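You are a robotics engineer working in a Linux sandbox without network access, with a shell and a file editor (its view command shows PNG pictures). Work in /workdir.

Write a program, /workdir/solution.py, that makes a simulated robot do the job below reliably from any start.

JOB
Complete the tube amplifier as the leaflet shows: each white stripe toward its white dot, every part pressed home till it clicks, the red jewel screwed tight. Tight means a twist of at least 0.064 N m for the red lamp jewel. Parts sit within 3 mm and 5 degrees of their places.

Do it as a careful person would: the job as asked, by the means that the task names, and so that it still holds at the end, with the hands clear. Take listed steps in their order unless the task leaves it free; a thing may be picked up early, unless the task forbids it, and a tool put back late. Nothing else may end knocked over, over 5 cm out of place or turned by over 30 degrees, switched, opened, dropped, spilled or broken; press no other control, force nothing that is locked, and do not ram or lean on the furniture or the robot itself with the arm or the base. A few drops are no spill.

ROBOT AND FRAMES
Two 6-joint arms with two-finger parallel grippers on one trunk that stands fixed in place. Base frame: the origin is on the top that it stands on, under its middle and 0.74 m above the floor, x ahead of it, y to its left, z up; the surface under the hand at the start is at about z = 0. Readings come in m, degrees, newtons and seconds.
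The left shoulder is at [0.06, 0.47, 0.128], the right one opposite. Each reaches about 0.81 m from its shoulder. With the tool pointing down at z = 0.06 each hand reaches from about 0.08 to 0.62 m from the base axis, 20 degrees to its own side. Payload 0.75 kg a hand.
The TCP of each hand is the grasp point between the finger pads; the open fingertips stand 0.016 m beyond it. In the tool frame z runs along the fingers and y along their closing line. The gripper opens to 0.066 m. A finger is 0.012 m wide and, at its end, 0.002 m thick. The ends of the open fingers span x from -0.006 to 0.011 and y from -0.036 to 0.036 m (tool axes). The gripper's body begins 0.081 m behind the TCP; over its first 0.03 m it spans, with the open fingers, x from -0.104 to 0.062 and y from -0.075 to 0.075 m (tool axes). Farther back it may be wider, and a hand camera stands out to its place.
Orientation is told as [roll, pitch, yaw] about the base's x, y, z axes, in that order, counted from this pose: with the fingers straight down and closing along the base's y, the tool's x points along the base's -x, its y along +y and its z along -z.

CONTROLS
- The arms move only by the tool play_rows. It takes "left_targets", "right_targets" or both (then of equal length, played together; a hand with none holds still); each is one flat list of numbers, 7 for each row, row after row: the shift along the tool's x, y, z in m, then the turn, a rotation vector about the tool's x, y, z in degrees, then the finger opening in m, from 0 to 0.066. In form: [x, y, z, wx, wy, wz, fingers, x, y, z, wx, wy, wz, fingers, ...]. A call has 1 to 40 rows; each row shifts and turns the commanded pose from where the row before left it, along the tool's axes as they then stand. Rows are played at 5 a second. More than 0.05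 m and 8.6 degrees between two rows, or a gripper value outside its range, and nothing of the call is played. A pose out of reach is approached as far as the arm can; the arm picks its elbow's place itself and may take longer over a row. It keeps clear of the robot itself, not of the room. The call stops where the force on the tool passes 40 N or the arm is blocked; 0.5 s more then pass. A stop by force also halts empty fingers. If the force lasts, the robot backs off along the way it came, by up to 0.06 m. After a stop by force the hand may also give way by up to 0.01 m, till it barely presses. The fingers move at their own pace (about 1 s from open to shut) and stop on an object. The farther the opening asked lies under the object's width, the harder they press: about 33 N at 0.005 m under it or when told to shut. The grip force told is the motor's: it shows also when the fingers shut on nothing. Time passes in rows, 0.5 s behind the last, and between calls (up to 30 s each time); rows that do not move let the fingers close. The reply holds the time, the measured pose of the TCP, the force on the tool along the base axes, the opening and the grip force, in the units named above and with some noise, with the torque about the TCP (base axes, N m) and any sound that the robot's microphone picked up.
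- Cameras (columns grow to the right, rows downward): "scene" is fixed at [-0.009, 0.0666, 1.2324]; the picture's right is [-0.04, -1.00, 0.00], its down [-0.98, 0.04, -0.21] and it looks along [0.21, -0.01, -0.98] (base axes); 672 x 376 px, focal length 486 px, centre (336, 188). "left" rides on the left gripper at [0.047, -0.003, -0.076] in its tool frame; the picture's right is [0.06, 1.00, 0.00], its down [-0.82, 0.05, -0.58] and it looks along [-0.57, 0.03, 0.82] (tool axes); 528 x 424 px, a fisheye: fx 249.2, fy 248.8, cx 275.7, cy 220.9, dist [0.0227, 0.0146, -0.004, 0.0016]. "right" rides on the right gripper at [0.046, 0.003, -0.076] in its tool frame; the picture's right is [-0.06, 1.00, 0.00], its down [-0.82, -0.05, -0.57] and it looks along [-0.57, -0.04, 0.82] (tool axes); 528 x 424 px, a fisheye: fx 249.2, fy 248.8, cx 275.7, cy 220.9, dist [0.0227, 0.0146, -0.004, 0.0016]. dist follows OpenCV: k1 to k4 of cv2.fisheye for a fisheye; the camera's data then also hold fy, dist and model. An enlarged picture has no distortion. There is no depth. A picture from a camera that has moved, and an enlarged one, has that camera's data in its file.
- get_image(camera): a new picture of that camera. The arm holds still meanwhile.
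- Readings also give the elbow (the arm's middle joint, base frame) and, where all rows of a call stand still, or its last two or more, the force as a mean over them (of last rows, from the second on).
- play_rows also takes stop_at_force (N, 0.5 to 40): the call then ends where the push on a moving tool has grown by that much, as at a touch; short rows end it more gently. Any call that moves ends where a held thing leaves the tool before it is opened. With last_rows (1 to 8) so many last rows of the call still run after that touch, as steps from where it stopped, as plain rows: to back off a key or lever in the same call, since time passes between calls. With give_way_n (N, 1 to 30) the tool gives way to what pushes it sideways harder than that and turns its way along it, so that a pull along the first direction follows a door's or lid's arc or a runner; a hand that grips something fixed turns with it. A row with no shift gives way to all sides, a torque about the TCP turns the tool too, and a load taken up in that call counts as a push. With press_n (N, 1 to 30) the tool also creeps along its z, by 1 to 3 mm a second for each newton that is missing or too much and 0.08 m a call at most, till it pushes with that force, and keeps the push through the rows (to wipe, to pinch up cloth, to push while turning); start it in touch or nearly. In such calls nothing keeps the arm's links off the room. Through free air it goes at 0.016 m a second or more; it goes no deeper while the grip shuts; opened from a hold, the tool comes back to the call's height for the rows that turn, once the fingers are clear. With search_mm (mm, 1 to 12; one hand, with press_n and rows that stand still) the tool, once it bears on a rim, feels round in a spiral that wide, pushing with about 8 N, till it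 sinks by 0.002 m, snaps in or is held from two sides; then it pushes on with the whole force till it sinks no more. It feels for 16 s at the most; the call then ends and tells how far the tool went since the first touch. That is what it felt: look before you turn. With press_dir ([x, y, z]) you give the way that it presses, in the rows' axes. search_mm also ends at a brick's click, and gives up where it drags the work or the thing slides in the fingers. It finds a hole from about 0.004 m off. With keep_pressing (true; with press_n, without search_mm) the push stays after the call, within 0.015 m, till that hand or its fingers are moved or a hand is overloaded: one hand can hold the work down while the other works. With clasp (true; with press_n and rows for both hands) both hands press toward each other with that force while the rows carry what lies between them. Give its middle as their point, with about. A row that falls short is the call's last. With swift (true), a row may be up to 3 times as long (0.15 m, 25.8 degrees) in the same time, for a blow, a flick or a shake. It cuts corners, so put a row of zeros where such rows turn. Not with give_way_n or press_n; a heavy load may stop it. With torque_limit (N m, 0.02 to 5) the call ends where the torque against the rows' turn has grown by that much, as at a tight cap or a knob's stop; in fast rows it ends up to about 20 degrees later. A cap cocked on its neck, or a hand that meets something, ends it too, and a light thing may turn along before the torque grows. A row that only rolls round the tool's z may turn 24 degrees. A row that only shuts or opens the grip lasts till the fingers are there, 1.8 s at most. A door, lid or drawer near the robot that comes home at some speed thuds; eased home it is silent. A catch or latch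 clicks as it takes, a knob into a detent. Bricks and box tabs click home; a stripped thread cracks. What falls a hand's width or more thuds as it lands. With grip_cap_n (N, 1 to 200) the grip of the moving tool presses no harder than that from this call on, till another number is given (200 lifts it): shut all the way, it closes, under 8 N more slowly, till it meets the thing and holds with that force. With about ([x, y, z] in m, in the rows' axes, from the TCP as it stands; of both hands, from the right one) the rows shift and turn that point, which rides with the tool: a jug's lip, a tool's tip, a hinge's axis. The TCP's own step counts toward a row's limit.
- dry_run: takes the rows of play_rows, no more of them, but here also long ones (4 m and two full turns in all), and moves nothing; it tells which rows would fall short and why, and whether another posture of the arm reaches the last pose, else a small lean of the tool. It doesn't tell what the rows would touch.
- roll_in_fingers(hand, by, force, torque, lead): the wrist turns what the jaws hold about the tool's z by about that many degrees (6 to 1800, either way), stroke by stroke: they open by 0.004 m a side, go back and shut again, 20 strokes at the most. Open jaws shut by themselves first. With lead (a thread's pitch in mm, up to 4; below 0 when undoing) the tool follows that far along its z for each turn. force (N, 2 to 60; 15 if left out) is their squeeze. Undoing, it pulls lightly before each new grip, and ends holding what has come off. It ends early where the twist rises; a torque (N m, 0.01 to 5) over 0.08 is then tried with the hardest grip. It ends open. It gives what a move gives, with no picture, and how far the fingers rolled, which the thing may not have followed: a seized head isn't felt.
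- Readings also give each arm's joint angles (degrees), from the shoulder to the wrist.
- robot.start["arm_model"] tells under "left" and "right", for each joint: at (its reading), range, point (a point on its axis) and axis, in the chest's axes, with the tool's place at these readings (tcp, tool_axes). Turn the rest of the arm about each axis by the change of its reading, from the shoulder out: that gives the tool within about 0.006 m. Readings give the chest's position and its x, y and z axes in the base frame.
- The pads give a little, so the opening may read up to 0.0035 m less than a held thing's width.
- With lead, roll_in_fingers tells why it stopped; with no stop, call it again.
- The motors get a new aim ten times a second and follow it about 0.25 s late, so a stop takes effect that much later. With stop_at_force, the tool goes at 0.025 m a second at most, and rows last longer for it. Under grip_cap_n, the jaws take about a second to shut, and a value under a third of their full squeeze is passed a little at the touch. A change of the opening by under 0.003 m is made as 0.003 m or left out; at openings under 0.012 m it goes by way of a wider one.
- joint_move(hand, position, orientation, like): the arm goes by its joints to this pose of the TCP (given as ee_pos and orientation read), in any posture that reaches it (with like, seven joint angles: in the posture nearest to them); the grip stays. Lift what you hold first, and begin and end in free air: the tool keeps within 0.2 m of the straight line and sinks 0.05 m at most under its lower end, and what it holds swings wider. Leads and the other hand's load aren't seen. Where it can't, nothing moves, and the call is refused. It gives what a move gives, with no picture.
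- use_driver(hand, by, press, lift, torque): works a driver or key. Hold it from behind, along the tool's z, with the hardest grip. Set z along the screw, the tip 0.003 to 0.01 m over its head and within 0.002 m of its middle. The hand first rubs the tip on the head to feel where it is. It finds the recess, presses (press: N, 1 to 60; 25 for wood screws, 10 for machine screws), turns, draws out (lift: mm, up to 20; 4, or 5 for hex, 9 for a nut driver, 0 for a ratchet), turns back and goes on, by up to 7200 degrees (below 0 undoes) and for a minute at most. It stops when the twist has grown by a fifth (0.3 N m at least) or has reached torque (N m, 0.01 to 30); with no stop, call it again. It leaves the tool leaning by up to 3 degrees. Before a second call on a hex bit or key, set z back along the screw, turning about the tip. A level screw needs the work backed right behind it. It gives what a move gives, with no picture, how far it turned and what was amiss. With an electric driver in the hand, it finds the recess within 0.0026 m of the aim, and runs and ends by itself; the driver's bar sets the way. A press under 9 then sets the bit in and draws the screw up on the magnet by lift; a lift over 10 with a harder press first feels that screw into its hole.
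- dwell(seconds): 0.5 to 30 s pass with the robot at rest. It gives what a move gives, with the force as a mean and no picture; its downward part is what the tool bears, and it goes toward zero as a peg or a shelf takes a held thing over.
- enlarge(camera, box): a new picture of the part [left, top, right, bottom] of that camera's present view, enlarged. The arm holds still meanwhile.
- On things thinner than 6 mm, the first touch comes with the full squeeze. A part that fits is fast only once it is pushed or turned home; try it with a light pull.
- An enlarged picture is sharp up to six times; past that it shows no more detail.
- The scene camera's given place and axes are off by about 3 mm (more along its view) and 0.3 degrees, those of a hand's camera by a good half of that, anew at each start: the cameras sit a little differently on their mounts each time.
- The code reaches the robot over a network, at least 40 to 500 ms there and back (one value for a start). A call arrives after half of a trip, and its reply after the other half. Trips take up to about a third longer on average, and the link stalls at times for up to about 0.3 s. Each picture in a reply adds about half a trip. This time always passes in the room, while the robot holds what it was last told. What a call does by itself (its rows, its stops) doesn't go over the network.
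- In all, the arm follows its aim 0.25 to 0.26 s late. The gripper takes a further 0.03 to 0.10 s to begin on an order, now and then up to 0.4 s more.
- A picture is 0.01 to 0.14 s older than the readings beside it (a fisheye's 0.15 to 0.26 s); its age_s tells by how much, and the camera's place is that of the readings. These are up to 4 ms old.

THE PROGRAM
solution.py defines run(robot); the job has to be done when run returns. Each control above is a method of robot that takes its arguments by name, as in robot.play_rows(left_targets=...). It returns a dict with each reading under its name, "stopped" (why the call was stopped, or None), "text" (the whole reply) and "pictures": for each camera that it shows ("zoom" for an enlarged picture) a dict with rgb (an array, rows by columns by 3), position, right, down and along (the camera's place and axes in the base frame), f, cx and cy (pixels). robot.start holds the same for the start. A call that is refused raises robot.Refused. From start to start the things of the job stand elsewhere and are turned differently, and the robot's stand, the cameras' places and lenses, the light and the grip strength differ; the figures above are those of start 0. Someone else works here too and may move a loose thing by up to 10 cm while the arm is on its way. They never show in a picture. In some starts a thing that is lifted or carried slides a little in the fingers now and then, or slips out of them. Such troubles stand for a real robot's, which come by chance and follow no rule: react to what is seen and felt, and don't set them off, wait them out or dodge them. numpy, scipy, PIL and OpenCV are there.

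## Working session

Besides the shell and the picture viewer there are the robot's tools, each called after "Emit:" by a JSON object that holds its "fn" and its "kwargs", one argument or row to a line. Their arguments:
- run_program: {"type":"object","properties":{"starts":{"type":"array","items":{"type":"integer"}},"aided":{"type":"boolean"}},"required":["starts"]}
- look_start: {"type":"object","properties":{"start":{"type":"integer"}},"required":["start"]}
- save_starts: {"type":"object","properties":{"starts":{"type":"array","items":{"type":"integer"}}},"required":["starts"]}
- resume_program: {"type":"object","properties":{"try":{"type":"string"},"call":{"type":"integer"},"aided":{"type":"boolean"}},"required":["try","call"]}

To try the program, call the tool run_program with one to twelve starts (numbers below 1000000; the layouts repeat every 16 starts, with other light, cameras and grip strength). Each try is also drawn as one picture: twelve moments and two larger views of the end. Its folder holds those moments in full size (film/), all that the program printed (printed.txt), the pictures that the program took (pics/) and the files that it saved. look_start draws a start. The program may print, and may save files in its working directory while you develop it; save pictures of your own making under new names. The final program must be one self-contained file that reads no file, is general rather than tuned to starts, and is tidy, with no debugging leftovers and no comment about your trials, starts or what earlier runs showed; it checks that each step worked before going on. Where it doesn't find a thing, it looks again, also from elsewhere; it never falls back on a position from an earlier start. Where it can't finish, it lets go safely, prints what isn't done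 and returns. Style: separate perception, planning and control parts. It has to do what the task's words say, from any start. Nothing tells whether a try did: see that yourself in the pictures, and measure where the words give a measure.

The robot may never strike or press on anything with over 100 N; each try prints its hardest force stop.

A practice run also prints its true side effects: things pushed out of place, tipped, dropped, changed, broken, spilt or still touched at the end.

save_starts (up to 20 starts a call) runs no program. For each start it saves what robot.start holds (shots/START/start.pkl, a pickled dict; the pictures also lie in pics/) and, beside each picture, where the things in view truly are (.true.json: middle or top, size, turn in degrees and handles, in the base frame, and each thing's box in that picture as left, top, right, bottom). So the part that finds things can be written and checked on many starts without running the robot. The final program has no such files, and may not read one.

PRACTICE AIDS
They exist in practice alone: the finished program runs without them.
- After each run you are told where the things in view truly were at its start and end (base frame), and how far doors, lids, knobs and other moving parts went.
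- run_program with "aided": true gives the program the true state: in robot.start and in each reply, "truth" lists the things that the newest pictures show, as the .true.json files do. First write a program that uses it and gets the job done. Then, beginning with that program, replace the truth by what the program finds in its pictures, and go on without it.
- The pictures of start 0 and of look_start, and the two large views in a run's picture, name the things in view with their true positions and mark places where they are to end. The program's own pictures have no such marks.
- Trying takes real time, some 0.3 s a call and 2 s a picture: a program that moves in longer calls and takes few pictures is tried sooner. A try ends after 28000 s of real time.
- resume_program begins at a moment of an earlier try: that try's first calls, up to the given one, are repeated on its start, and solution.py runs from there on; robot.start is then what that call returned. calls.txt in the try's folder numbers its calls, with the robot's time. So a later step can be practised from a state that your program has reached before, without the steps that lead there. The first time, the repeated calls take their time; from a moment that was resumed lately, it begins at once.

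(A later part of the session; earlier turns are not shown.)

```bash
cd /workdir; cat src/s5b_search.py src/s8_observe.py
```

```text
# ======================================================================================
# Perception: finding the loose parts
# ======================================================================================

CELL, LAYER, SHEET_HEIGHT = 2 * MM, 4 * MM, 0.02
TABLE_AREA = np.array([[-0.345, -0.68], [0.3, 0.68]])
LEVELS = [(0.0, TABLE_AREA), (BOARD_TOP, BOARD_AREA + [[-0.02], [0.02]]), (DECK, DECK_AREA)]
FOUND_SCORE, SURE_SCORE = 0.33, 0.52


@dataclass(eq=False)
class Part:
    """A part with its pose. It comes free when raised by `lift`; `unseen` rates each side for the stripe."""
    kind: Kind
    pose: np.ndarray
    score: float = 1.0
    lift: float = 0.02
    roll_known: bool = False
    unseen: np.ndarray = field(default_factory=lambda: np.ones(len(ROLLS)))

    @property
    def middle(self):
        return transform(self.pose, self.kind.middle)

    def axis(self):
        return transform(self.pose, np.linspace(0.1, 0.9, 9)[:, None] * UP * self.kind.height)

    def solids(self):
        return [solid.moved(self.pose) for solid in self.kind.solids]

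    def roll_to(self, pose):
        """Roll the part's frame about its axis till its x points as near as can be like the pose's."""
        x, y, _ = axes(pose)[:, 0] @ axes(self.pose)
        self.pose = self.pose @ frame(rot_z(np.arctan2(y, x)))
        self.unseen = np.roll(self.unseen, -round(np.arctan2(y, x) / ROLLS[1]))

    def note_stripe(self, views, clarity):
        """Roll the frame to the stripe if a view shows it this clearly; else note which sides were seen."""
        if self.kind.stripe is None:
            return
        sightings = [find_stripe(self.kind, self.pose, view) for view in views]
        roll, clearest, _ = max(sightings, key=lambda s: s[1] * (s[1] > clarity) * s[2][round(s[0] / ROLLS[1]) % len(ROLLS)])
        seen = np.max([seen for _, _, seen in sightings], 0)
        self.unseen = self.unseen * (1 - 0.8 * np.clip(2 * seen - 0.6, 0, 1))
        if clearest > clarity:
            self.roll_to(self.pose @ frame(rot_z(roll)))
        self.roll_known = clearest > clarity or (self.roll_known and seen[0] < 0.6)

    def count_in(self, parts):
        """How many of the parts are of this one's kind and at its place."""
        return sum(other.kind is self.kind and length(other.middle - self.middle) < 0.012 for other in parts)

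    def can_rest(self):
        """Whether the part could be at rest so: not sunk into the table, and not on a round head."""
        lowest = min(solid.low[2] for solid in self.solids())
        on_head = pointing(self.pose)[2] < -0.8 and self.kind not in (CAPACITOR, SHIELD, KNOB)
        return lowest > ground_height(self.middle) - BOARD_TOP - 2 * MM and not on_head

    def runs_into(self, solids):
        """Whether much of the part's axis lies in the solids."""
        axis = self.axis()
        return bool(solids) and np.mean(np.min([solid.distance(axis) for solid in solids], 0) < 2 * MM) > 0.4


def cell_places(low, shape, height):
    return grid(np.arange(shape[0]), np.arange(shape[1]), [0]).reshape(*shape, 3) * CELL + [*low, height]


def edges_laid_flat(view):
    """A view's edges on a level sheet: the eye, the sheet's first corner and the sheet."""
    corners = view.on_level(grid((0, view.size[0]), (0, view.size[1])), SHEET_HEIGHT)[:, :2]
    corners = np.clip(corners, view.eye[:2] - 1.3 * view.eye[2], view.eye[:2] + 1.3 * view.eye[2])
    places = cell_places(corners.min(0), (np.ptp(corners, axis=0) / CELL).astype(int) + 2, SHEET_HEIGHT)
    pixels = view.project(places)
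    pixel_size = length(view.on_level(view.size / 2, SHEET_HEIGHT) - view.eye) / view.focal[0]
    soft = cv2.GaussianBlur(view.edges.astype(np.float32) - 128, (0, 0), 1.1 * MM / pixel_size)
    edge = sample(soft, pixels) @ [1, 1j] / 127
    along = np.sqrt(edge)
    (xu, xv), (yu, yv) = (np.moveaxis(np.gradient(pixels, axis=k), -1, 0) for k in (0, 1))
    flat = (yv * along.real - yu * along.imag) + 1j * (xu * along.imag - xv * along.real)
    flat = flat ** 2 * np.abs(edge) / (np.abs(flat) ** 2 + 1e-12)
    raised = places.reshape(-1, 3) + UP * within(DECK_AREA, places).reshape(-1, 1) * DECK
    shown = ~hidden(view.blinds, raised, view.eye).reshape(places.shape[:2]) & view.shows(pixels)
    weight = shown * unit(view.eye - places)[..., 2] ** 4
    return view.eye, corners.min(0), np.dstack([flat.real * weight, flat.imag * weight, weight]).astype(np.float32)


class EdgeMap:
    """The edges of several views on level layers over a ground; where the views agree, they add up."""

    BORDER = 32

    def __init__(self, sheets, ground, area):
        self.sheets, self.ground, self.low = sheets, ground, area[0]
        self.shape = tuple(np.ceil((area[1] - area[0]) / CELL).astype(int))
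        self.layer = lru_cache(12)(self._layer)

    def _layer(self, index):
        height, low = self.ground + index * LAYER, self.low - self.BORDER * CELL
        total = np.zeros((*np.add(self.shape, 2 * self.BORDER), 3), np.float32)
        for eye, corner, sheet in self.sheets:
            scale = (eye[2] - height) / (eye[2] - SHEET_HEIGHT)
            first = (eye[:2] + (corner - eye[:2]) * scale - low) / CELL
            a = np.clip(first, 0, total.shape[:2]).astype(int)
            b = np.clip(first + np.multiply(sheet.shape[:2], scale), 0, total.shape[:2]).astype(int)
            if np.all(b > a):
                move = np.array([[scale, 0, first[1] - a[1]], [0, scale, first[0] - a[0]]])
                total[a[0]:b[0], a[1]:b[1]] += cv2.warpAffine(sheet, move, tuple((b - a)[::-1].tolist()))
        return [total[..., k] / (total[..., 2] + 0.3) for k in (0, 1)]

    def match(self, kind, pose):
        """How well the part's edges fit at every cell, for a pose given over the origin."""
        points, directions = part_edges(kind, pose, np.array([0.01, 0.0, 1.0]), 4 * MM)
        twice = 2 * np.arctan2(directions[:, 1], directions[:, 0])
        cells = np.round(points / [CELL, CELL, LAYER]).astype(int) + [self.BORDER, self.BORDER, 0]
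        total = np.zeros(self.shape, np.float32)
        for k in np.argsort(cells[:, 2]):
            i, j, index = cells[k]
            for image, share in zip(self.layer(index), (np.cos(twice[k]), np.sin(twice[k]))):
                cv2.scaleAdd(image[i:i + self.shape[0], j:j + self.shape[1]], share / len(points), total, total)
        return total

    def guesses(self, kind, poses):
        """The poses at which the part fits better than anywhere nearby, as (fit, pose)."""
        best, which = np.full(self.shape, -1, np.float32), np.zeros(self.shape, int)
        for index, pose in enumerate(poses):
            fit = self.match(kind, pose)
            which[fit > best] = index
            best = np.maximum(best, fit)
        peaks = np.argwhere((best == cv2.dilate(best, np.ones((7, 7)))) & (best > 0.05))
        return [(best[i, j], shifted(poses[which[i, j]], [*(self.low + np.array([i, j]) * CELL), self.ground]))
                for i, j in peaks]


def resting_poses(kind):
    """The ways a part can rest over the origin: lying, and standing on either end."""
    headings = np.linspace(0, 2 * np.pi, 16 if kind.short else 40, endpoint=False)
    lying = axes_from(level_directions(headings), UP)
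    return [frame(lying, UP * kind.radius - lying @ kind.middle), [np.eye(4), end_for_end(kind, np.eye(4))]]


def come_to_rest(part, views):
    """The part's pose at the very height of the flat ground, if it seems to stand or lie on that."""
    kind, axis = part.kind, pointing(part.pose)
    grounds = ground_height(np.concatenate([solid.corners for solid in part.solids()]))
    standing = abs(axis[2]) > 0.98 and kind.stands
    if np.ptp(grounds) > 0 or not (standing or abs(axis[2]) < 0.12):
        return part.pose
    rotation = axes_from(axis * ([0, 0, 1] if standing else [1, 1, 0]), axes(part.pose)[:, 0])
    height = grounds[0] + (kind.height / 2 if standing else kind.radius - 0.3 * MM)
    if abs(height - part.middle[2]) > 4 * MM:
        return part.pose
    resting = frame(rotation, [*part.middle[:2], height] - rotation @ kind.middle)
    return fit_part(kind, resting, views, 3 * MM, np.diag([0.003, 0.003, 0.1, 0.004, 0.004, 0.00005]) ** 2)


def views_of(point, views, count=4):
    """The views that show a point best."""
    usable = [v for v in views if v.shows(v.project(point), 25) and not hidden(v.blinds, point[None], v.eye)[0]]
    return sorted(usable, key=lambda view: length(view.eye - point) / view.focal[0])[:count]


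def rough_guesses(views, kinds, area):
    """For each kind, lists of likely poses (lying, standing) within the area, the best first."""
    sheets = [edges_laid_flat(view) for view in views]
    guesses = {kind: [[], []] for kind in kinds}
    for ground, extent in LEVELS:
        window = np.stack([np.maximum(extent[0], area[0]), np.minimum(extent[1], area[1])])
        if np.all(window[1] - window[0] > CELL):
            edges = EdgeMap(sheets, ground, window)
            for posture in (0, 1):
                for kind in kinds:
                    if kind.short or not (posture and ground == DECK):
                        guesses[kind][posture] += edges.guesses(kind, resting_poses(kind)[posture])
            edges.layer.cache_clear()
    return {kind: [[pose for _, pose in sorted(group, key=lambda guess: -guess[0])] for group in groups]
            for kind, groups in guesses.items()}


def best_parts(parts, wanted, least_score, doubted):
    """The best-scored parts that do not run into each other, up to wanted[kind] of each kind."""
    chosen = []
    for part in sorted(parts, key=lambda part: -part.score * 0.6 ** part.count_in(doubted)):
        if (part.score > least_score and sum(other.kind is part.kind for other in chosen) < wanted[part.kind]
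                and not any(part.runs_into(other.solids()) or other.runs_into(part.solids()) for other in chosen)):
            chosen.append(part)
    return chosen


def find_parts(views, wanted, known, area=TABLE_AREA, doubted=()):
    """Up to wanted[kind] parts of each kind that lie in the area and outside the known solids. What
    matches a doubted sighting comes last."""
    guesses, fitted = rough_guesses(views, wanted, area), []
    for kind in sorted(wanted, key=lambda kind: -kind.height):
        taken = known + [solid for part in best_parts(fitted, wanted, SURE_SCORE, doubted) for solid in part.solids()]
        for group, patience in zip(guesses[kind], (12, 16) if kind.short else (36 if kind is SMALL_TUBE else 16, 8)):
            for pose in group[:200]:
                guess, ends = Part(kind, pose), [pose, end_for_end(kind, pose)]
                seen_in = [] if guess.runs_into(taken) else views_of(guess.middle, views)
                if seen_in and max(tint_score(kind, end, seen_in, rough=True) for end in ends) > 0.33:
                    score, pose = best_fit(kind, ends, seen_in, 5 * MM)
                    part = Part(kind, pose, score * (1 if len(seen_in) > 1 else 0.8))
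                    if part.can_rest() and not part.runs_into(known):
                        fitted.append(part)
                    patience -= 1
                if not patience:
                    break
    return best_parts(fitted, wanted, FOUND_SCORE, doubted)


# ======================================================================================
# Control: moving the cameras to see
# ======================================================================================

# Views of the chassis: the hand's yaw, tilt and lean in degrees, its distance, and the y it looks at.
CALIBRATION_VIEWS = [(0, -15, 0, 0.24, 0.08), (50, -10, 0, 0.22, 0.1), (100, -25, 10, 0.24, 0.03),
                     (-40, -10, 25, 0.24, 0.1), (40, -35, -25, 0.26, 0.08), (0, 15, 0, 0.22, 0.12),
                     (90, -55, 0, 0.27, 0.0), (20, -50, 20, 0.24, -0.02)]
# Arcs round the shoulder from which the table is surveyed: radius, the hand's tilt and yaw, headings.
SURVEY_ARCS = [(0.18, 0, 0, (-50, 0, 48, 95)), (0.31, 0, 0, (88, 55, 15, -25)),
               (0.41, 3, 0, (-5, 22, 50, 76)), (0.54, 20, 168, (68, 47, 26))]
SURVEY_BOXES = [(106, 0, 276, 170), (276, 0, 446, 170)]
ENOUGH_MARKS, CLEAR_STRIPE, BETWEEN_ARMS = 110, 0.3, 1.5 * MM


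def calibration_poses(kin):
    for yaw, tilt, lean, distance, y in CALIBRATION_VIEWS:
        rotation = rot_z(kin.side * rad(yaw)) @ rot_y(rad(tilt)) @ rot_x(kin.side * rad(lean)) @ TOOL_DOWN
        eye = [-0.03, -kin.side * y, DECK] - rotation @ [-0.3, 0, 0.95] * distance
        yield frame(rotation, eye - rotation @ place(kin.mount))


def survey_poses(kin, swing):
    for radius, tilt, yaw, headings in SURVEY_ARCS:
        for heading in headings:
            turn = rot_z(kin.side * rad(heading + swing))
            rotation = turn @ rot_y(-rad(tilt)) @ rot_z(kin.side * rad(yaw)) @ TOOL_DOWN
            eye = kin.true_shoulder * [1, 1, 0] + turn @ [radius, 0, 0.35]
            yield frame(rotation, eye - rotation @ place(kin.mount))


def area_round(point, reach):
    return np.clip([point[:2] - reach, point[:2] + reach], *TABLE_AREA)


def centred_in_fingers(kind, grip):
    """The pose in the tool frame that a part takes when the flat pads shut on it."""
    axis, middle = pointing(grip) * [1, 0, 1], transform(grip, kind.middle) * [1, 0, 1]
    rotation = axes_from(axis, axes(grip)[:, 0])
    return frame(rotation, middle - rotation @ kind.middle)


class Observer:
    """Takes pictures and keeps the scene up to date."""

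    def __init__(self, cell):
        self.cell, self.scene, self.planner = cell, cell.scene, cell.planner

    def calibrate(self, arm):
        """Find the chassis, and fit the arm's errors to views of it from several sides."""
        kin = arm.kin
        for y in (0.16, 0.06, 0.22):
            self.cell.travel(arm, frame(TOOL_DOWN, (-0.08, -kin.side * y, 0.27)))
            if self.sight_chassis(arm, (0.1, 0.22), rad(np.arange(-16, 17, 4)), 6):
                break
        else:
            raise Failed("the chassis was not found")
        for pose in calibration_poses(kin):
            if kin.room(kin.joints_for(pose)) > 0:
                self.cell.travel(arm, pose)
                self.sight_chassis(arm, (0.016, 0.016), rad([-3, 0, 3]), 2)
        self.cell.park(arm)
        if len(kin.sightings) < 5:
            raise Failed("the chassis showed in too few pictures")

    @staticmethod
    def sight_chassis(arm, reach, turns, count):
        view = arm.picture()
        pose, weights, met = find_chassis(view, reach, turns, count, ANY_WAY)
        if met >= ENOUGH_MARKS:
            arm.kin.learn(arm.joints(), view.read_pose, pose, weights)
        return met >= ENOUGH_MARKS

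    def follow_chassis(self, arm):
        """Allow for the board having slid on the table."""
        self.cell.park(self.cell.other(arm))
        slides = []
        for pose in calibration_poses(arm.kin):
            if len(slides) < 3 and self.planner.can_stand(arm, pose):
                self.cell.travel(arm, pose)
                view = arm.picture()
                view.blinds = self.scene.on_deck() + arm.solids()[:2]
                seen, _, met = find_chassis(view, (0.024, 0.024), rad([-4, -2, 0, 2, 4]), 4, LEVEL_ONLY)
                if met >= ENOUGH_MARKS / 3:
                    slide = seen @ inverse(view.pose)
                    slides.append([*transform(slide, DECK_MIDDLE)[:2], rot_vector(axes(slide))[2]])
        if len(slides) == 3:
            x, y, turn = np.median(slides, 0)
            for each in self.cell.arms:
                each.kin.allow_for(frame(rot_z(turn), (x, y, 0)))

    # ---- the table

    def tour(self, area, swing):
        """Take each arm in turn to the places from which the area shows."""
        spots = np.c_[grid(*np.linspace(*area, 4).T * 0.6 + area.mean(0)[:, None] * 0.4), np.zeros(16)]
        for arm in self.cell.arms:
            self.cell.park(arm)
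        for arm in self.cell.arms:
            for pose in survey_poses(arm.kin, swing):
                pixels = arm.lens.project(spots, pose @ arm.kin.mount)
                useful = area is TABLE_AREA or within(np.array([SURVEY_BOXES[0][:2], SURVEY_BOXES[1][2:]]), pixels).any()
                if useful and self.planner.can_stand(arm, pose):
                    self.cell.travel(arm, pose)
                    yield arm
            self.cell.park(arm)

    def first_survey(self):
        """Find the parts, and whatever else stands on the table."""
        self.scene.fixed += stand_solids([arm.kin for arm in self.cell.arms])
        views, votes = [], 0
        for arm in self.tour(TABLE_AREA, 0):
            views += [arm.picture(box) for box in SURVEY_BOXES]
            first = arm.picture()
            arm.play([arm.command @ frame(position=(0, 0.035, 0))])
            votes = votes + filled_voxels(first, arm.picture())
        self.scene.obstacles = find_obstacles(votes, self.scene.fixed)
        self.list_parts(views, TABLE_AREA)

    def survey(self, area=TABLE_AREA, swing=0):
        self.list_parts([arm.picture(box) for arm in self.tour(area, swing) for box in SURVEY_BOXES], area)

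    def list_parts(self, views, area):
        scene = self.scene
        scene.loose = [part for part in scene.loose if not within(area, part.middle)]
        elsewhere = scene.parts() + [arm.held for arm in self.cell.arms if arm.held]
        wanted = KIT - Counter(part.kind for part in elsewhere)
        for view in views:
            view.blinds = scene.on_deck()
        for part in find_parts(views, wanted, scene.solids(tight=True), area, scene.letdowns):
            part.pose = come_to_rest(part, views_of(part.middle, views))
            part.note_stripe(views_of(part.middle, views), CLEAR_STRIPE)
            scene.loose.append(part)

    # ---- single parts

    def close_up(self, arm, part, slack=0.0):
        """A picture of the part that knows what stands in front of it."""
        corners = np.concatenate([solid.corners for solid in part.solids()])
        view = arm.close_up(corners)
        blinds = self.scene.solids(part) + [s for each in self.cell.arms for s in each.solids(loaded=False)]
        view.blinds = [solid for solid in solids_between(blinds, corners, view.eye)
                       if solid.distance(np.stack([view.eye, part.middle])).min() > 0.002
                       and solid.high[2] > corners[:, 2].min() + 0.003]
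        view.slack = slack
        return view

    def confirm(self, arm, part):
        """Check from close by that a loose part lies where it was seen, and refine its pose."""
        views = [self.close_up(arm, part)]
        score, pose = best_fit(part.kind, [part.pose, end_for_end(part.kind, part.pose)], views, 4 * MM,
                               doubt(np.eye(3), (1.5, 1.5, 10), (5, 5, 0.7)), shape_score)
        least = 0.36 - 0.03 * min(part.count_in(self.scene.letdowns), 3)
        if score < least or length(transform(pose, part.kind.middle) - part.middle) > 0.008:
            return False
        part.pose = pose
        part.pose = come_to_rest(part, views)
        part.note_stripe(views, CLEAR_STRIPE)
        return True

    def measure_held(self, arm, clarity=CLEAR_STRIPE):
        """Find how the held part sits in the fingers. Returns its pose as the other hand sees it."""
        arm.grip = centred_in_fingers(arm.held.kind, arm.grip)
        part = arm.carried()
        views = [self.close_up(arm, part), self.close_up(self.cell.other(arm), part, BETWEEN_ARMS)]
        tool = arm.pose()
        spread = doubt(axes(tool), (1.0, 3 if part.kind.short else 8, 1.0), (4, 0.6, 4))
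        guesses = [part.pose, end_for_end(part.kind, part.pose)]
        score, pose = best_fit(part.kind, guesses, views, 4 * MM, spread, shape_score)
        if score < SURE_SCORE or surprise(part.kind, pose, part.pose, spread) > 1:
            guesses += [tool @ frame(rot_y(turn), (x, 0, z)) @ arm.grip
                        for turn, x, z in grid(rad([-20, -8, 0, 8, 20]), (-0.005, 0.005), (-0.003, 0.008))]
            score, pose = best_fit(part.kind, guesses, views, 5 * MM, spread, shape_score)
        if score < 0.25:
            raise Failed(f"the {part.kind.name} does not show clearly in the fingers")
        part.pose = pose
        part.note_stripe(views, clarity)
        arm.hold(part)
        return as_seen_in(views[1], part.kind, part.pose)

    def measure_at_rest(self, part, arm):
        """Refine the pose of a part that was just let go. Returns how well it showed."""
        views = [self.close_up(arm, part), self.close_up(self.cell.other(arm), part, BETWEEN_ARMS)]
        score, part.pose = best_fit(part.kind, [part.pose], views, 3 * MM, score=shape_score)
        part.note_stripe(views, CLEAR_STRIPE)
        return score
```

```bash
cd /workdir; cat src/s9_steps.py
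```

```text
# ======================================================================================
# Control: the steps of the assembly
# ======================================================================================

ATTEMPTS, PECKS, GOOD_SEATING, POOR_SEATING = 14, 7, 3.0, 5.0
HARDEST_PUSH, STROKES, SCREWING_GRIP, FULL_GRIP = 36, 36, 20, 200


class Assembler:
    """Takes the parts home one by one, and checks each step."""

    def __init__(self, cell, observer):
        self.cell, self.observer, self.scene, self.planner = cell, observer, cell.scene, cell.planner
        self.heard, self.done, self.lost_at, self.surveys = cell.heard, set(), None, 0

    def left_to_do(self):
        return [seat for seat in SEATS if seat not in self.done]

    def holder(self):
        return next((arm for arm in self.cell.arms if arm.held), None)

    def assemble(self):
        """Fill the seats in their order, starting over where a step fails."""
        attempts = Counter()
        while self.left_to_do():
            seat = self.left_to_do()[0]
            attempts[seat] += 1
            if attempts[seat] > ATTEMPTS:
                raise Failed(f"{seat.name}: given up after {ATTEMPTS} attempts")
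            self.heard.clear()
            try:
                self.prepare(seat, attempts[seat])
                if not self.heard["pop"]:
                    self.fill(seat)
            except (Failed, self.cell.robot.Refused) as error:
                print(f"{seat.name}: {error}")
                if isinstance(error, Lost):
                    self.lost_at = error.place
            if seat.kind is SHIELD and self.heard["pop"]:
                self.free_tube_under(seat)

    def prepare(self, seat, attempt):
        """Look for what was lost, and clear the hands and the seat of what does not belong there. When
        attempts keep failing, look for the chassis anew, or give up the grasp."""
        if self.lost_at is not None:
            area, self.lost_at = area_round(self.lost_at, 0.14), None
            self.observer.survey(area)
        if attempt % 3 == 0:
            self.observer.follow_chassis(next(arm for arm in self.cell.arms if not arm.held))
        needed = None if seat in self.scene.seated else seat.kind
        holder = self.holder()
        if holder and (holder.held.kind is not needed or self.scene.in_the_way(seat) or attempt % 5 == 0):
            self.put_down(holder)
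        for part in self.scene.in_the_way(seat):
            arm = self.take(next(each for each in self.left_to_do() + SEATS if each.kind is part.kind), [part])
            if part.kind is not needed or self.scene.in_the_way(seat):
                self.put_down(arm)

    def fill(self, seat):
        if seat not in self.scene.seated:
            self.insert(self.regrasp_for(self.holder() or self.take(seat), seat), seat)
        if seat.kind is JEWEL:
            self.screw_tight(seat)
        elif not self.heard["snap"]:
            self.press_on_top(seat)
        self.done.add(seat)

    def unseat(self, seat):
        """Count the seat's part as a loose one again."""
        self.scene.loose.append(replace(self.scene.seated.pop(seat), score=1.0, lift=seat.entry + HOVER))
        self.done.discard(seat)

    def free_tube_under(self, seat):
        """A shield has pried its tube loose. So it must come off, and the tube must be pressed home again."""
        self.done -= {tube for tube in SEATS if tube.kind is SMALL_TUBE and pose_gap(tube.pose, seat.pose)[0] < 0.01}
        if seat in self.scene.seated:
            self.unseat(seat)

    def clear_hands(self):
        """Set down what is still held, and take both arms away from the work."""
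        for arm in self.cell.arms:
            for _ in range(3):
                with suppress(Failed, self.cell.robot.Refused):
                    if arm.held:
                        self.put_down(arm)
                    self.cell.park(arm)

    # ---- picking up

    def choose(self, seat, parts):
        """The one of the parts that is best to take for the seat, and the move to take it."""
        for tight in (False, True):
            moves = [(self.planner.pick(arm, part, seat, tight), part) for part in parts for arm in self.cell.arms]
            rated = [(move.cost + 3 * part.count_in(self.scene.letdowns) - 10 * min(part.score, SURE_SCORE), move, part)
                     for move, part in moves if move]
            if rated:
                return min(rated, key=lambda item: item[0])[1:]
        self.surveys += 1
        self.observer.survey(swing=(12, -12, 6, -6)[self.surveys % 4])
        raise Failed(f"no {seat.kind.name} was seen where a hand can take it")

    def take(self, seat, parts=None):
        """Pick up a loose part for the seat and return the arm that holds it."""
        move, part = self.choose(seat, parts or [part for part in self.scene.loose if part.kind is seat.kind])
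        try:
            move = self.approach(move, part, seat)
            self.close_on(move.arm, part, move.pose)
        except Failed:
            self.scene.letdowns.append(copy(part))
            self.planner.failed_moves.append(move)
            raise
        self.scene.loose.remove(part)
        self.lift(move.arm, part.lift)
        if part.lift < APPROACH:
            move.arm.glide(backed_off(move.pose, APPROACH))
        return move.arm

    def approach(self, move, part, seat):
        """Go to a loose part and look at it from close by. Returns the move as it then should be."""
        arm = move.arm
        for _ in range(2):
            self.cell.make_way(arm, move.pose, backed_off(move.pose, APPROACH))
            arm.set_fingers(move.opening)
            self.cell.travel(arm, backed_off(move.pose, APPROACH))
            if not self.observer.confirm(arm, part):
                raise Lost(f"the {part.kind.name} is not where it was seen", part.middle)
            move = self.planner.pick(arm, part, seat) or self.planner.pick(arm, part, seat, tight=True) or move
            shift, turn = pose_gap(backed_off(move.pose, APPROACH), arm.pose())
            if shift < 0.02 and turn < rad(16):
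                break
        else:
            self.cell.travel(arm, backed_off(move.pose, APPROACH))
        arm.set_fingers(move.opening)
        return move

    @staticmethod
    def close_on(arm, part, pose):
        """Slide the open fingers round a part and shut them."""
        arm.glide(backed_off(pose, 0.035))
        arm.settle(backed_off(pose, 0.035), 1.5 * MM, 2)
        arm.glide(backed_off(pose, 0.003), 0.008, free=False)
        if arm.miss(backed_off(pose, 0.003)) < 6 * MM:
            arm.glide(pose, free=False)
            arm.settle(pose, 3 * MM, 2)
        opening = arm.opening
        if arm.miss(pose) < 4 * MM:
            arm.set_fingers(0.0)
            if arm.grips(part.kind):
                arm.hold(part)
                arm.grip = centred_in_fingers(part.kind, arm.grip)
                return
        arm.set_fingers(opening)
        arm.glide(backed_off(pose, APPROACH))
        raise Lost(f"the fingers did not get round the {part.kind.name}", part.middle)

    def lift(self, arm, height):
        """Raise the held part straight up. What sticks is pulled harder and harder, and at last let go."""
        start = arm.pose()
        arm.glide(shifted(start, 0.009 * UP), free=False)
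        for _ in range(14):
            if arm.height_over(start) > 0.003:
                arm.glide(shifted(start, UP * max(height, 0.012)), 0.007, free=False)
                return
            if arm.push() < -HARDEST_PUSH or arm.lean(-3, arm.pose())["stopped"]:
                break
        arm.relax(open_for(arm.held.kind, 0.01))
        self.scene.loose.append(self.let_go(arm, arm.opening, APPROACH))
        raise Failed("the part does not come free")

    # ---- changing the grasp

    def regrasp_for(self, arm, seat):
        """Pass the part on or set it down till a hand holds it so that it can go home."""
        for _ in range(5):
            move = self.planner.seating(arm, seat)
            if move and move.cost < GOOD_SEATING:
                return arm
            moves = self.planner.handover(arm, seat)
            if move and move.cost < (moves[0].cost if moves else POOR_SEATING):
                return arm
            if moves:
                arm = self.hand_over(*moves)
            else:
                self.put_down(arm)
                arm = self.take(seat)
        raise Failed(f"no way was found to hold the {seat.kind.name} for its seat")

    def hand_over(self, give, take):
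        """Pass the held part to the other hand. Returns the arm that then holds it."""
        giver, taker = give.arm, take.arm
        grasp = inverse(give.pose @ giver.grip) @ take.pose
        self.cell.make_way(giver, give.pose)
        self.cell.travel(giver, give.pose)
        taker.set_fingers(take.opening)
        before = giver.carried().pose
        self.cell.travel(taker, backed_off(before @ grasp, APPROACH))
        seen = self.observer.measure_held(giver)
        if pointing(seen) @ pointing(before) < 0.9:
            return giver
        unrolled = frame(axes_from(pointing(seen), axes(before)[:, 0]), place(seen))
        try:
            self.close_on(taker, replace(giver.held, pose=seen), unrolled @ grasp)
        except Lost as error:
            raise Failed(error) from error
        self.let_go(giver, open_for(giver.held.kind), APPROACH)
        self.observer.measure_held(taker)
        return taker

    def put_down(self, arm):
        move = self.planner.put_down(arm)
        if move is None:
            raise Failed(f"there is no free place for the {arm.held.kind.name}")
        self.cell.make_way(arm, move.pose)
        self.cell.travel(arm, shifted(move.pose, 0.03 * UP))
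        arm.glide(shifted(move.pose, -0.001 * UP), 0.006, free=False)
        self.scene.loose.append(replace(arm.carried(), lift=Part.lift))
        self.let_go(arm, move.opening, APPROACH)

    @staticmethod
    def let_go(arm, opening, distance):
        part, arm.held = arm.carried(), None
        arm.set_fingers(opening)
        arm.glide(backed_off(arm.pose(), distance), 0.008, free=False)
        return part

    # ---- seating

    def watch(self, arm):
        """Bring the other hand's camera to where it sees the part at this arm's fingers."""
        spotter = self.cell.other(arm)
        view = self.planner.watch(spotter, arm)
        if view is None:
            raise Failed("the other hand cannot get a view of the seat")
        spotter.set_fingers(WIDE_OPEN)
        self.cell.travel(spotter, view.pose)

    def line_up(self, arm, seat):
        """Hold the part over its seat, upright and with the stripe toward the dot. Tells whether the
        grasp allows that."""
        part, watched = arm.held, False
        for look in range(8):
            move = self.planner.seating(arm, seat)
            if move is None:
                return False
            arm.carried().roll_to(arm.pose() @ inverse(move.pose) @ seat.pose)
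            arm.hold(part)
            hover = shifted(move.pose, UP * (seat.entry + HOVER))
            if arm.miss(hover) > 0.01:
                if not watched:
                    self.cell.make_way(arm, hover)
                self.cell.travel(arm, hover)
            arm.settle(hover, 1.5 * MM, 2)
            if not watched or self.cell.parked(self.cell.other(arm)):
                self.watch(arm)
                watched = True
            before = arm.grip
            self.observer.measure_held(arm, CLEAR_STRIPE - 0.03 * max(0, look - 3))
            shift, turn = pose_gap(before, arm.grip)
            if (part.roll_known or part.kind.stripe is None) and shift < 4 * MM and turn < rad(12):
                return True
        raise Failed(f"the stripe of the {part.kind.name} was not found")

    def insert(self, arm, seat):
        """Take the held part home and let go of it. If it does not go in, it is drawn out again."""
        if not self.line_up(arm, seat):
            arm = self.regrasp_for(arm, seat)
            if not self.line_up(arm, seat):
                raise Failed(f"the {seat.kind.name} cannot go home in this grasp")
        home, opening = seat.pose @ inverse(arm.grip), open_for(seat.kind, 0.01)
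        try:
            self.feel_in(arm, seat, home)
            self.press(arm, seat.push, home)
            if not (self.heard["snap"] or seat.kind.stands and not self.heard["pop"]):
                raise Failed(f"the {seat.kind.name} did not click home")
        except Failed:
            if arm.held:
                arm.relax(0.0)
                self.lift(arm, seat.entry + HOVER - arm.height_over(home))
            raise
        fall = max(arm.height_over(home) - 0.004, 0.0)
        part = self.scene.seated[seat] = replace(arm.carried(), pose=shifted(arm.carried().pose, -fall * UP))
        if seat.push:
            arm.relax(opening)
        self.let_go(arm, opening, 0.045 + fall)
        self.check(arm, seat)
        if self.heard["pop"]:
            raise Failed(f"the {part.kind.name} came loose again")

    def feel_in(self, arm, seat, home):
        """Lower the part gently till it rests deep in its seat. Where it is caught higher up, it is
        raised and tried again a little to the side."""
        for peck in range(PECKS):
            aim = shifted(home, seat.play * np.sqrt(max(peck - 1, 0) / (PECKS - 2)) * level_directions(2.4 * peck))
            arm.poise(shifted(aim, UP * (seat.entry + 0.004)), 8)
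            arm.sink(aim)
            if arm.height_over(aim) < seat.deep or self.heard["pop"]:
                return
        raise Failed(f"the {seat.kind.name} did not go into its seat")

    def press(self, arm, limit, home):
        """Bear down harder and harder till something is heard, the push is at its limit or the grip slips."""
        last = arm.pose()
        for _ in range(14):
            if self.heard or arm.push() > limit - 1 or arm.height_over(home) < -0.004:
                break
            since, last = last, arm.pose()
            if arm.lean(np.clip(0.8 * (limit - arm.push()), 2, 4), since)["stopped"]:
                break

    def press_on_top(self, seat):
        """Press a part that stands in its seat home with the fingertips."""
        move = self.planner.top_press(seat)
        if move is None:
            raise Failed(f"there is no room to press the {seat.kind.name}")
        arm, proud = move.arm, place(self.scene.seated[seat].pose)[2] - place(seat.pose)[2]
        self.cell.make_way(arm, move.pose)
        arm.set_fingers(move.opening)
        self.cell.travel(arm, shifted(move.pose, (proud + 0.02) * UP))
        arm.poise(shifted(move.pose, (proud + 0.006) * UP), 3)
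        arm.sink(move.pose)
        if arm.height_over(move.pose) < proud + 0.003:
            self.press(arm, HARDEST_PUSH, move.pose)
        arm.glide(shifted(move.pose, 0.03 * UP), free=False)
        if not self.heard["snap"]:
            self.unseat(seat)
        if not self.heard["snap"] or self.heard["pop"]:
            raise Failed(f"the {seat.kind.name} did not click home")

    def check(self, arm, seat):
        """See that the part that was just let go stands in its seat, with its stripe toward the dot."""
        part, leeway = self.scene.seated[seat], 3 * MM if self.heard["snap"] else min(seat.deep, 9 * MM)
        for _ in range(2):
            score = self.observer.measure_at_rest(part, arm)
            if part.kind.stripe is None:
                part.roll_to(seat.pose)
            shift, turn = pose_gap(part.pose, seat.pose)
            if score > 0.25 and shift < leeway and turn < rad(6 if seat.kind is JEWEL else 4.5):
                return
        self.unseat(seat)
        raise Failed(f"the {part.kind.name} does not sit right")

    # ---- screwing

    def screw_tight(self, seat):
        """Turn the jewel stroke by stroke till it is down and stands up to the twist twice running."""
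        plan = self.planner.stroke(seat)
        if plan is None:
            raise Failed("there is no room to turn the jewel")
        (arm, poses), opening = plan, open_for(seat.kind, 0.01)
        self.cell.make_way(arm, *poses)
        arm.set_fingers(opening)
        self.cell.travel(arm, backed_off(poses[0], 0.03))
        arm.limit_grip(SCREWING_GRIP)
        try:
            stalls = 0
            for _ in range(STROKES):
                stalls = stalls + 1 if self.stroke(arm, seat, poses, opening) else 0
                if stalls == 2:
                    break
        finally:
            arm.set_fingers(opening)
            arm.limit_grip(FULL_GRIP)
            arm.glide(backed_off(arm.pose(), 0.045), 0.008, free=False)
        jewel = self.scene.seated[seat]
        self.observer.measure_at_rest(jewel, arm)
        if stalls < 2 or place(jewel.pose)[2] > place(seat.pose)[2] + 2.3 * MM:
            raise Failed("the jewel is not tight yet")

    @staticmethod
    def stroke(arm, seat, poses, opening):
        """Grip, turn and let go. Tells whether the twist stopped the turn at its very start."""
        if arm.adrift:
            arm.anchor()
        arm.glide(poses[0], 0.008, free=False)
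        arm.settle(poses[0], 1.5 * MM, 2)
        arm.set_fingers(0.0)
        if not arm.grips(seat.kind):
            raise Failed(f"the fingers did not get round the {seat.kind.name}")
        reply = arm.follow(arm.kin.joints_for(poses[1:]), free=False, torque_limit=2 * JEWEL_TWIST)
        turn = pose_gap(poses[0], arm.pose())[1]
        arm.set_fingers(opening)
        return bool(reply["stopped"]) and turn < rad(12)


def run(robot):
    cell = Cell(robot)
    observer = Observer(cell)
    assembler = Assembler(cell, observer)
    try:
        for arm in cell.arms:
            observer.calibrate(arm)
        observer.first_survey()
        assembler.assemble()
    except (Failed, robot.Refused) as error:
        print(error)
    assembler.clear_hands()
    missing = [seat.name for seat in assembler.left_to_do()]
    print("Not done: " + ", ".join(missing) if missing else "The amplifier is complete.")
```

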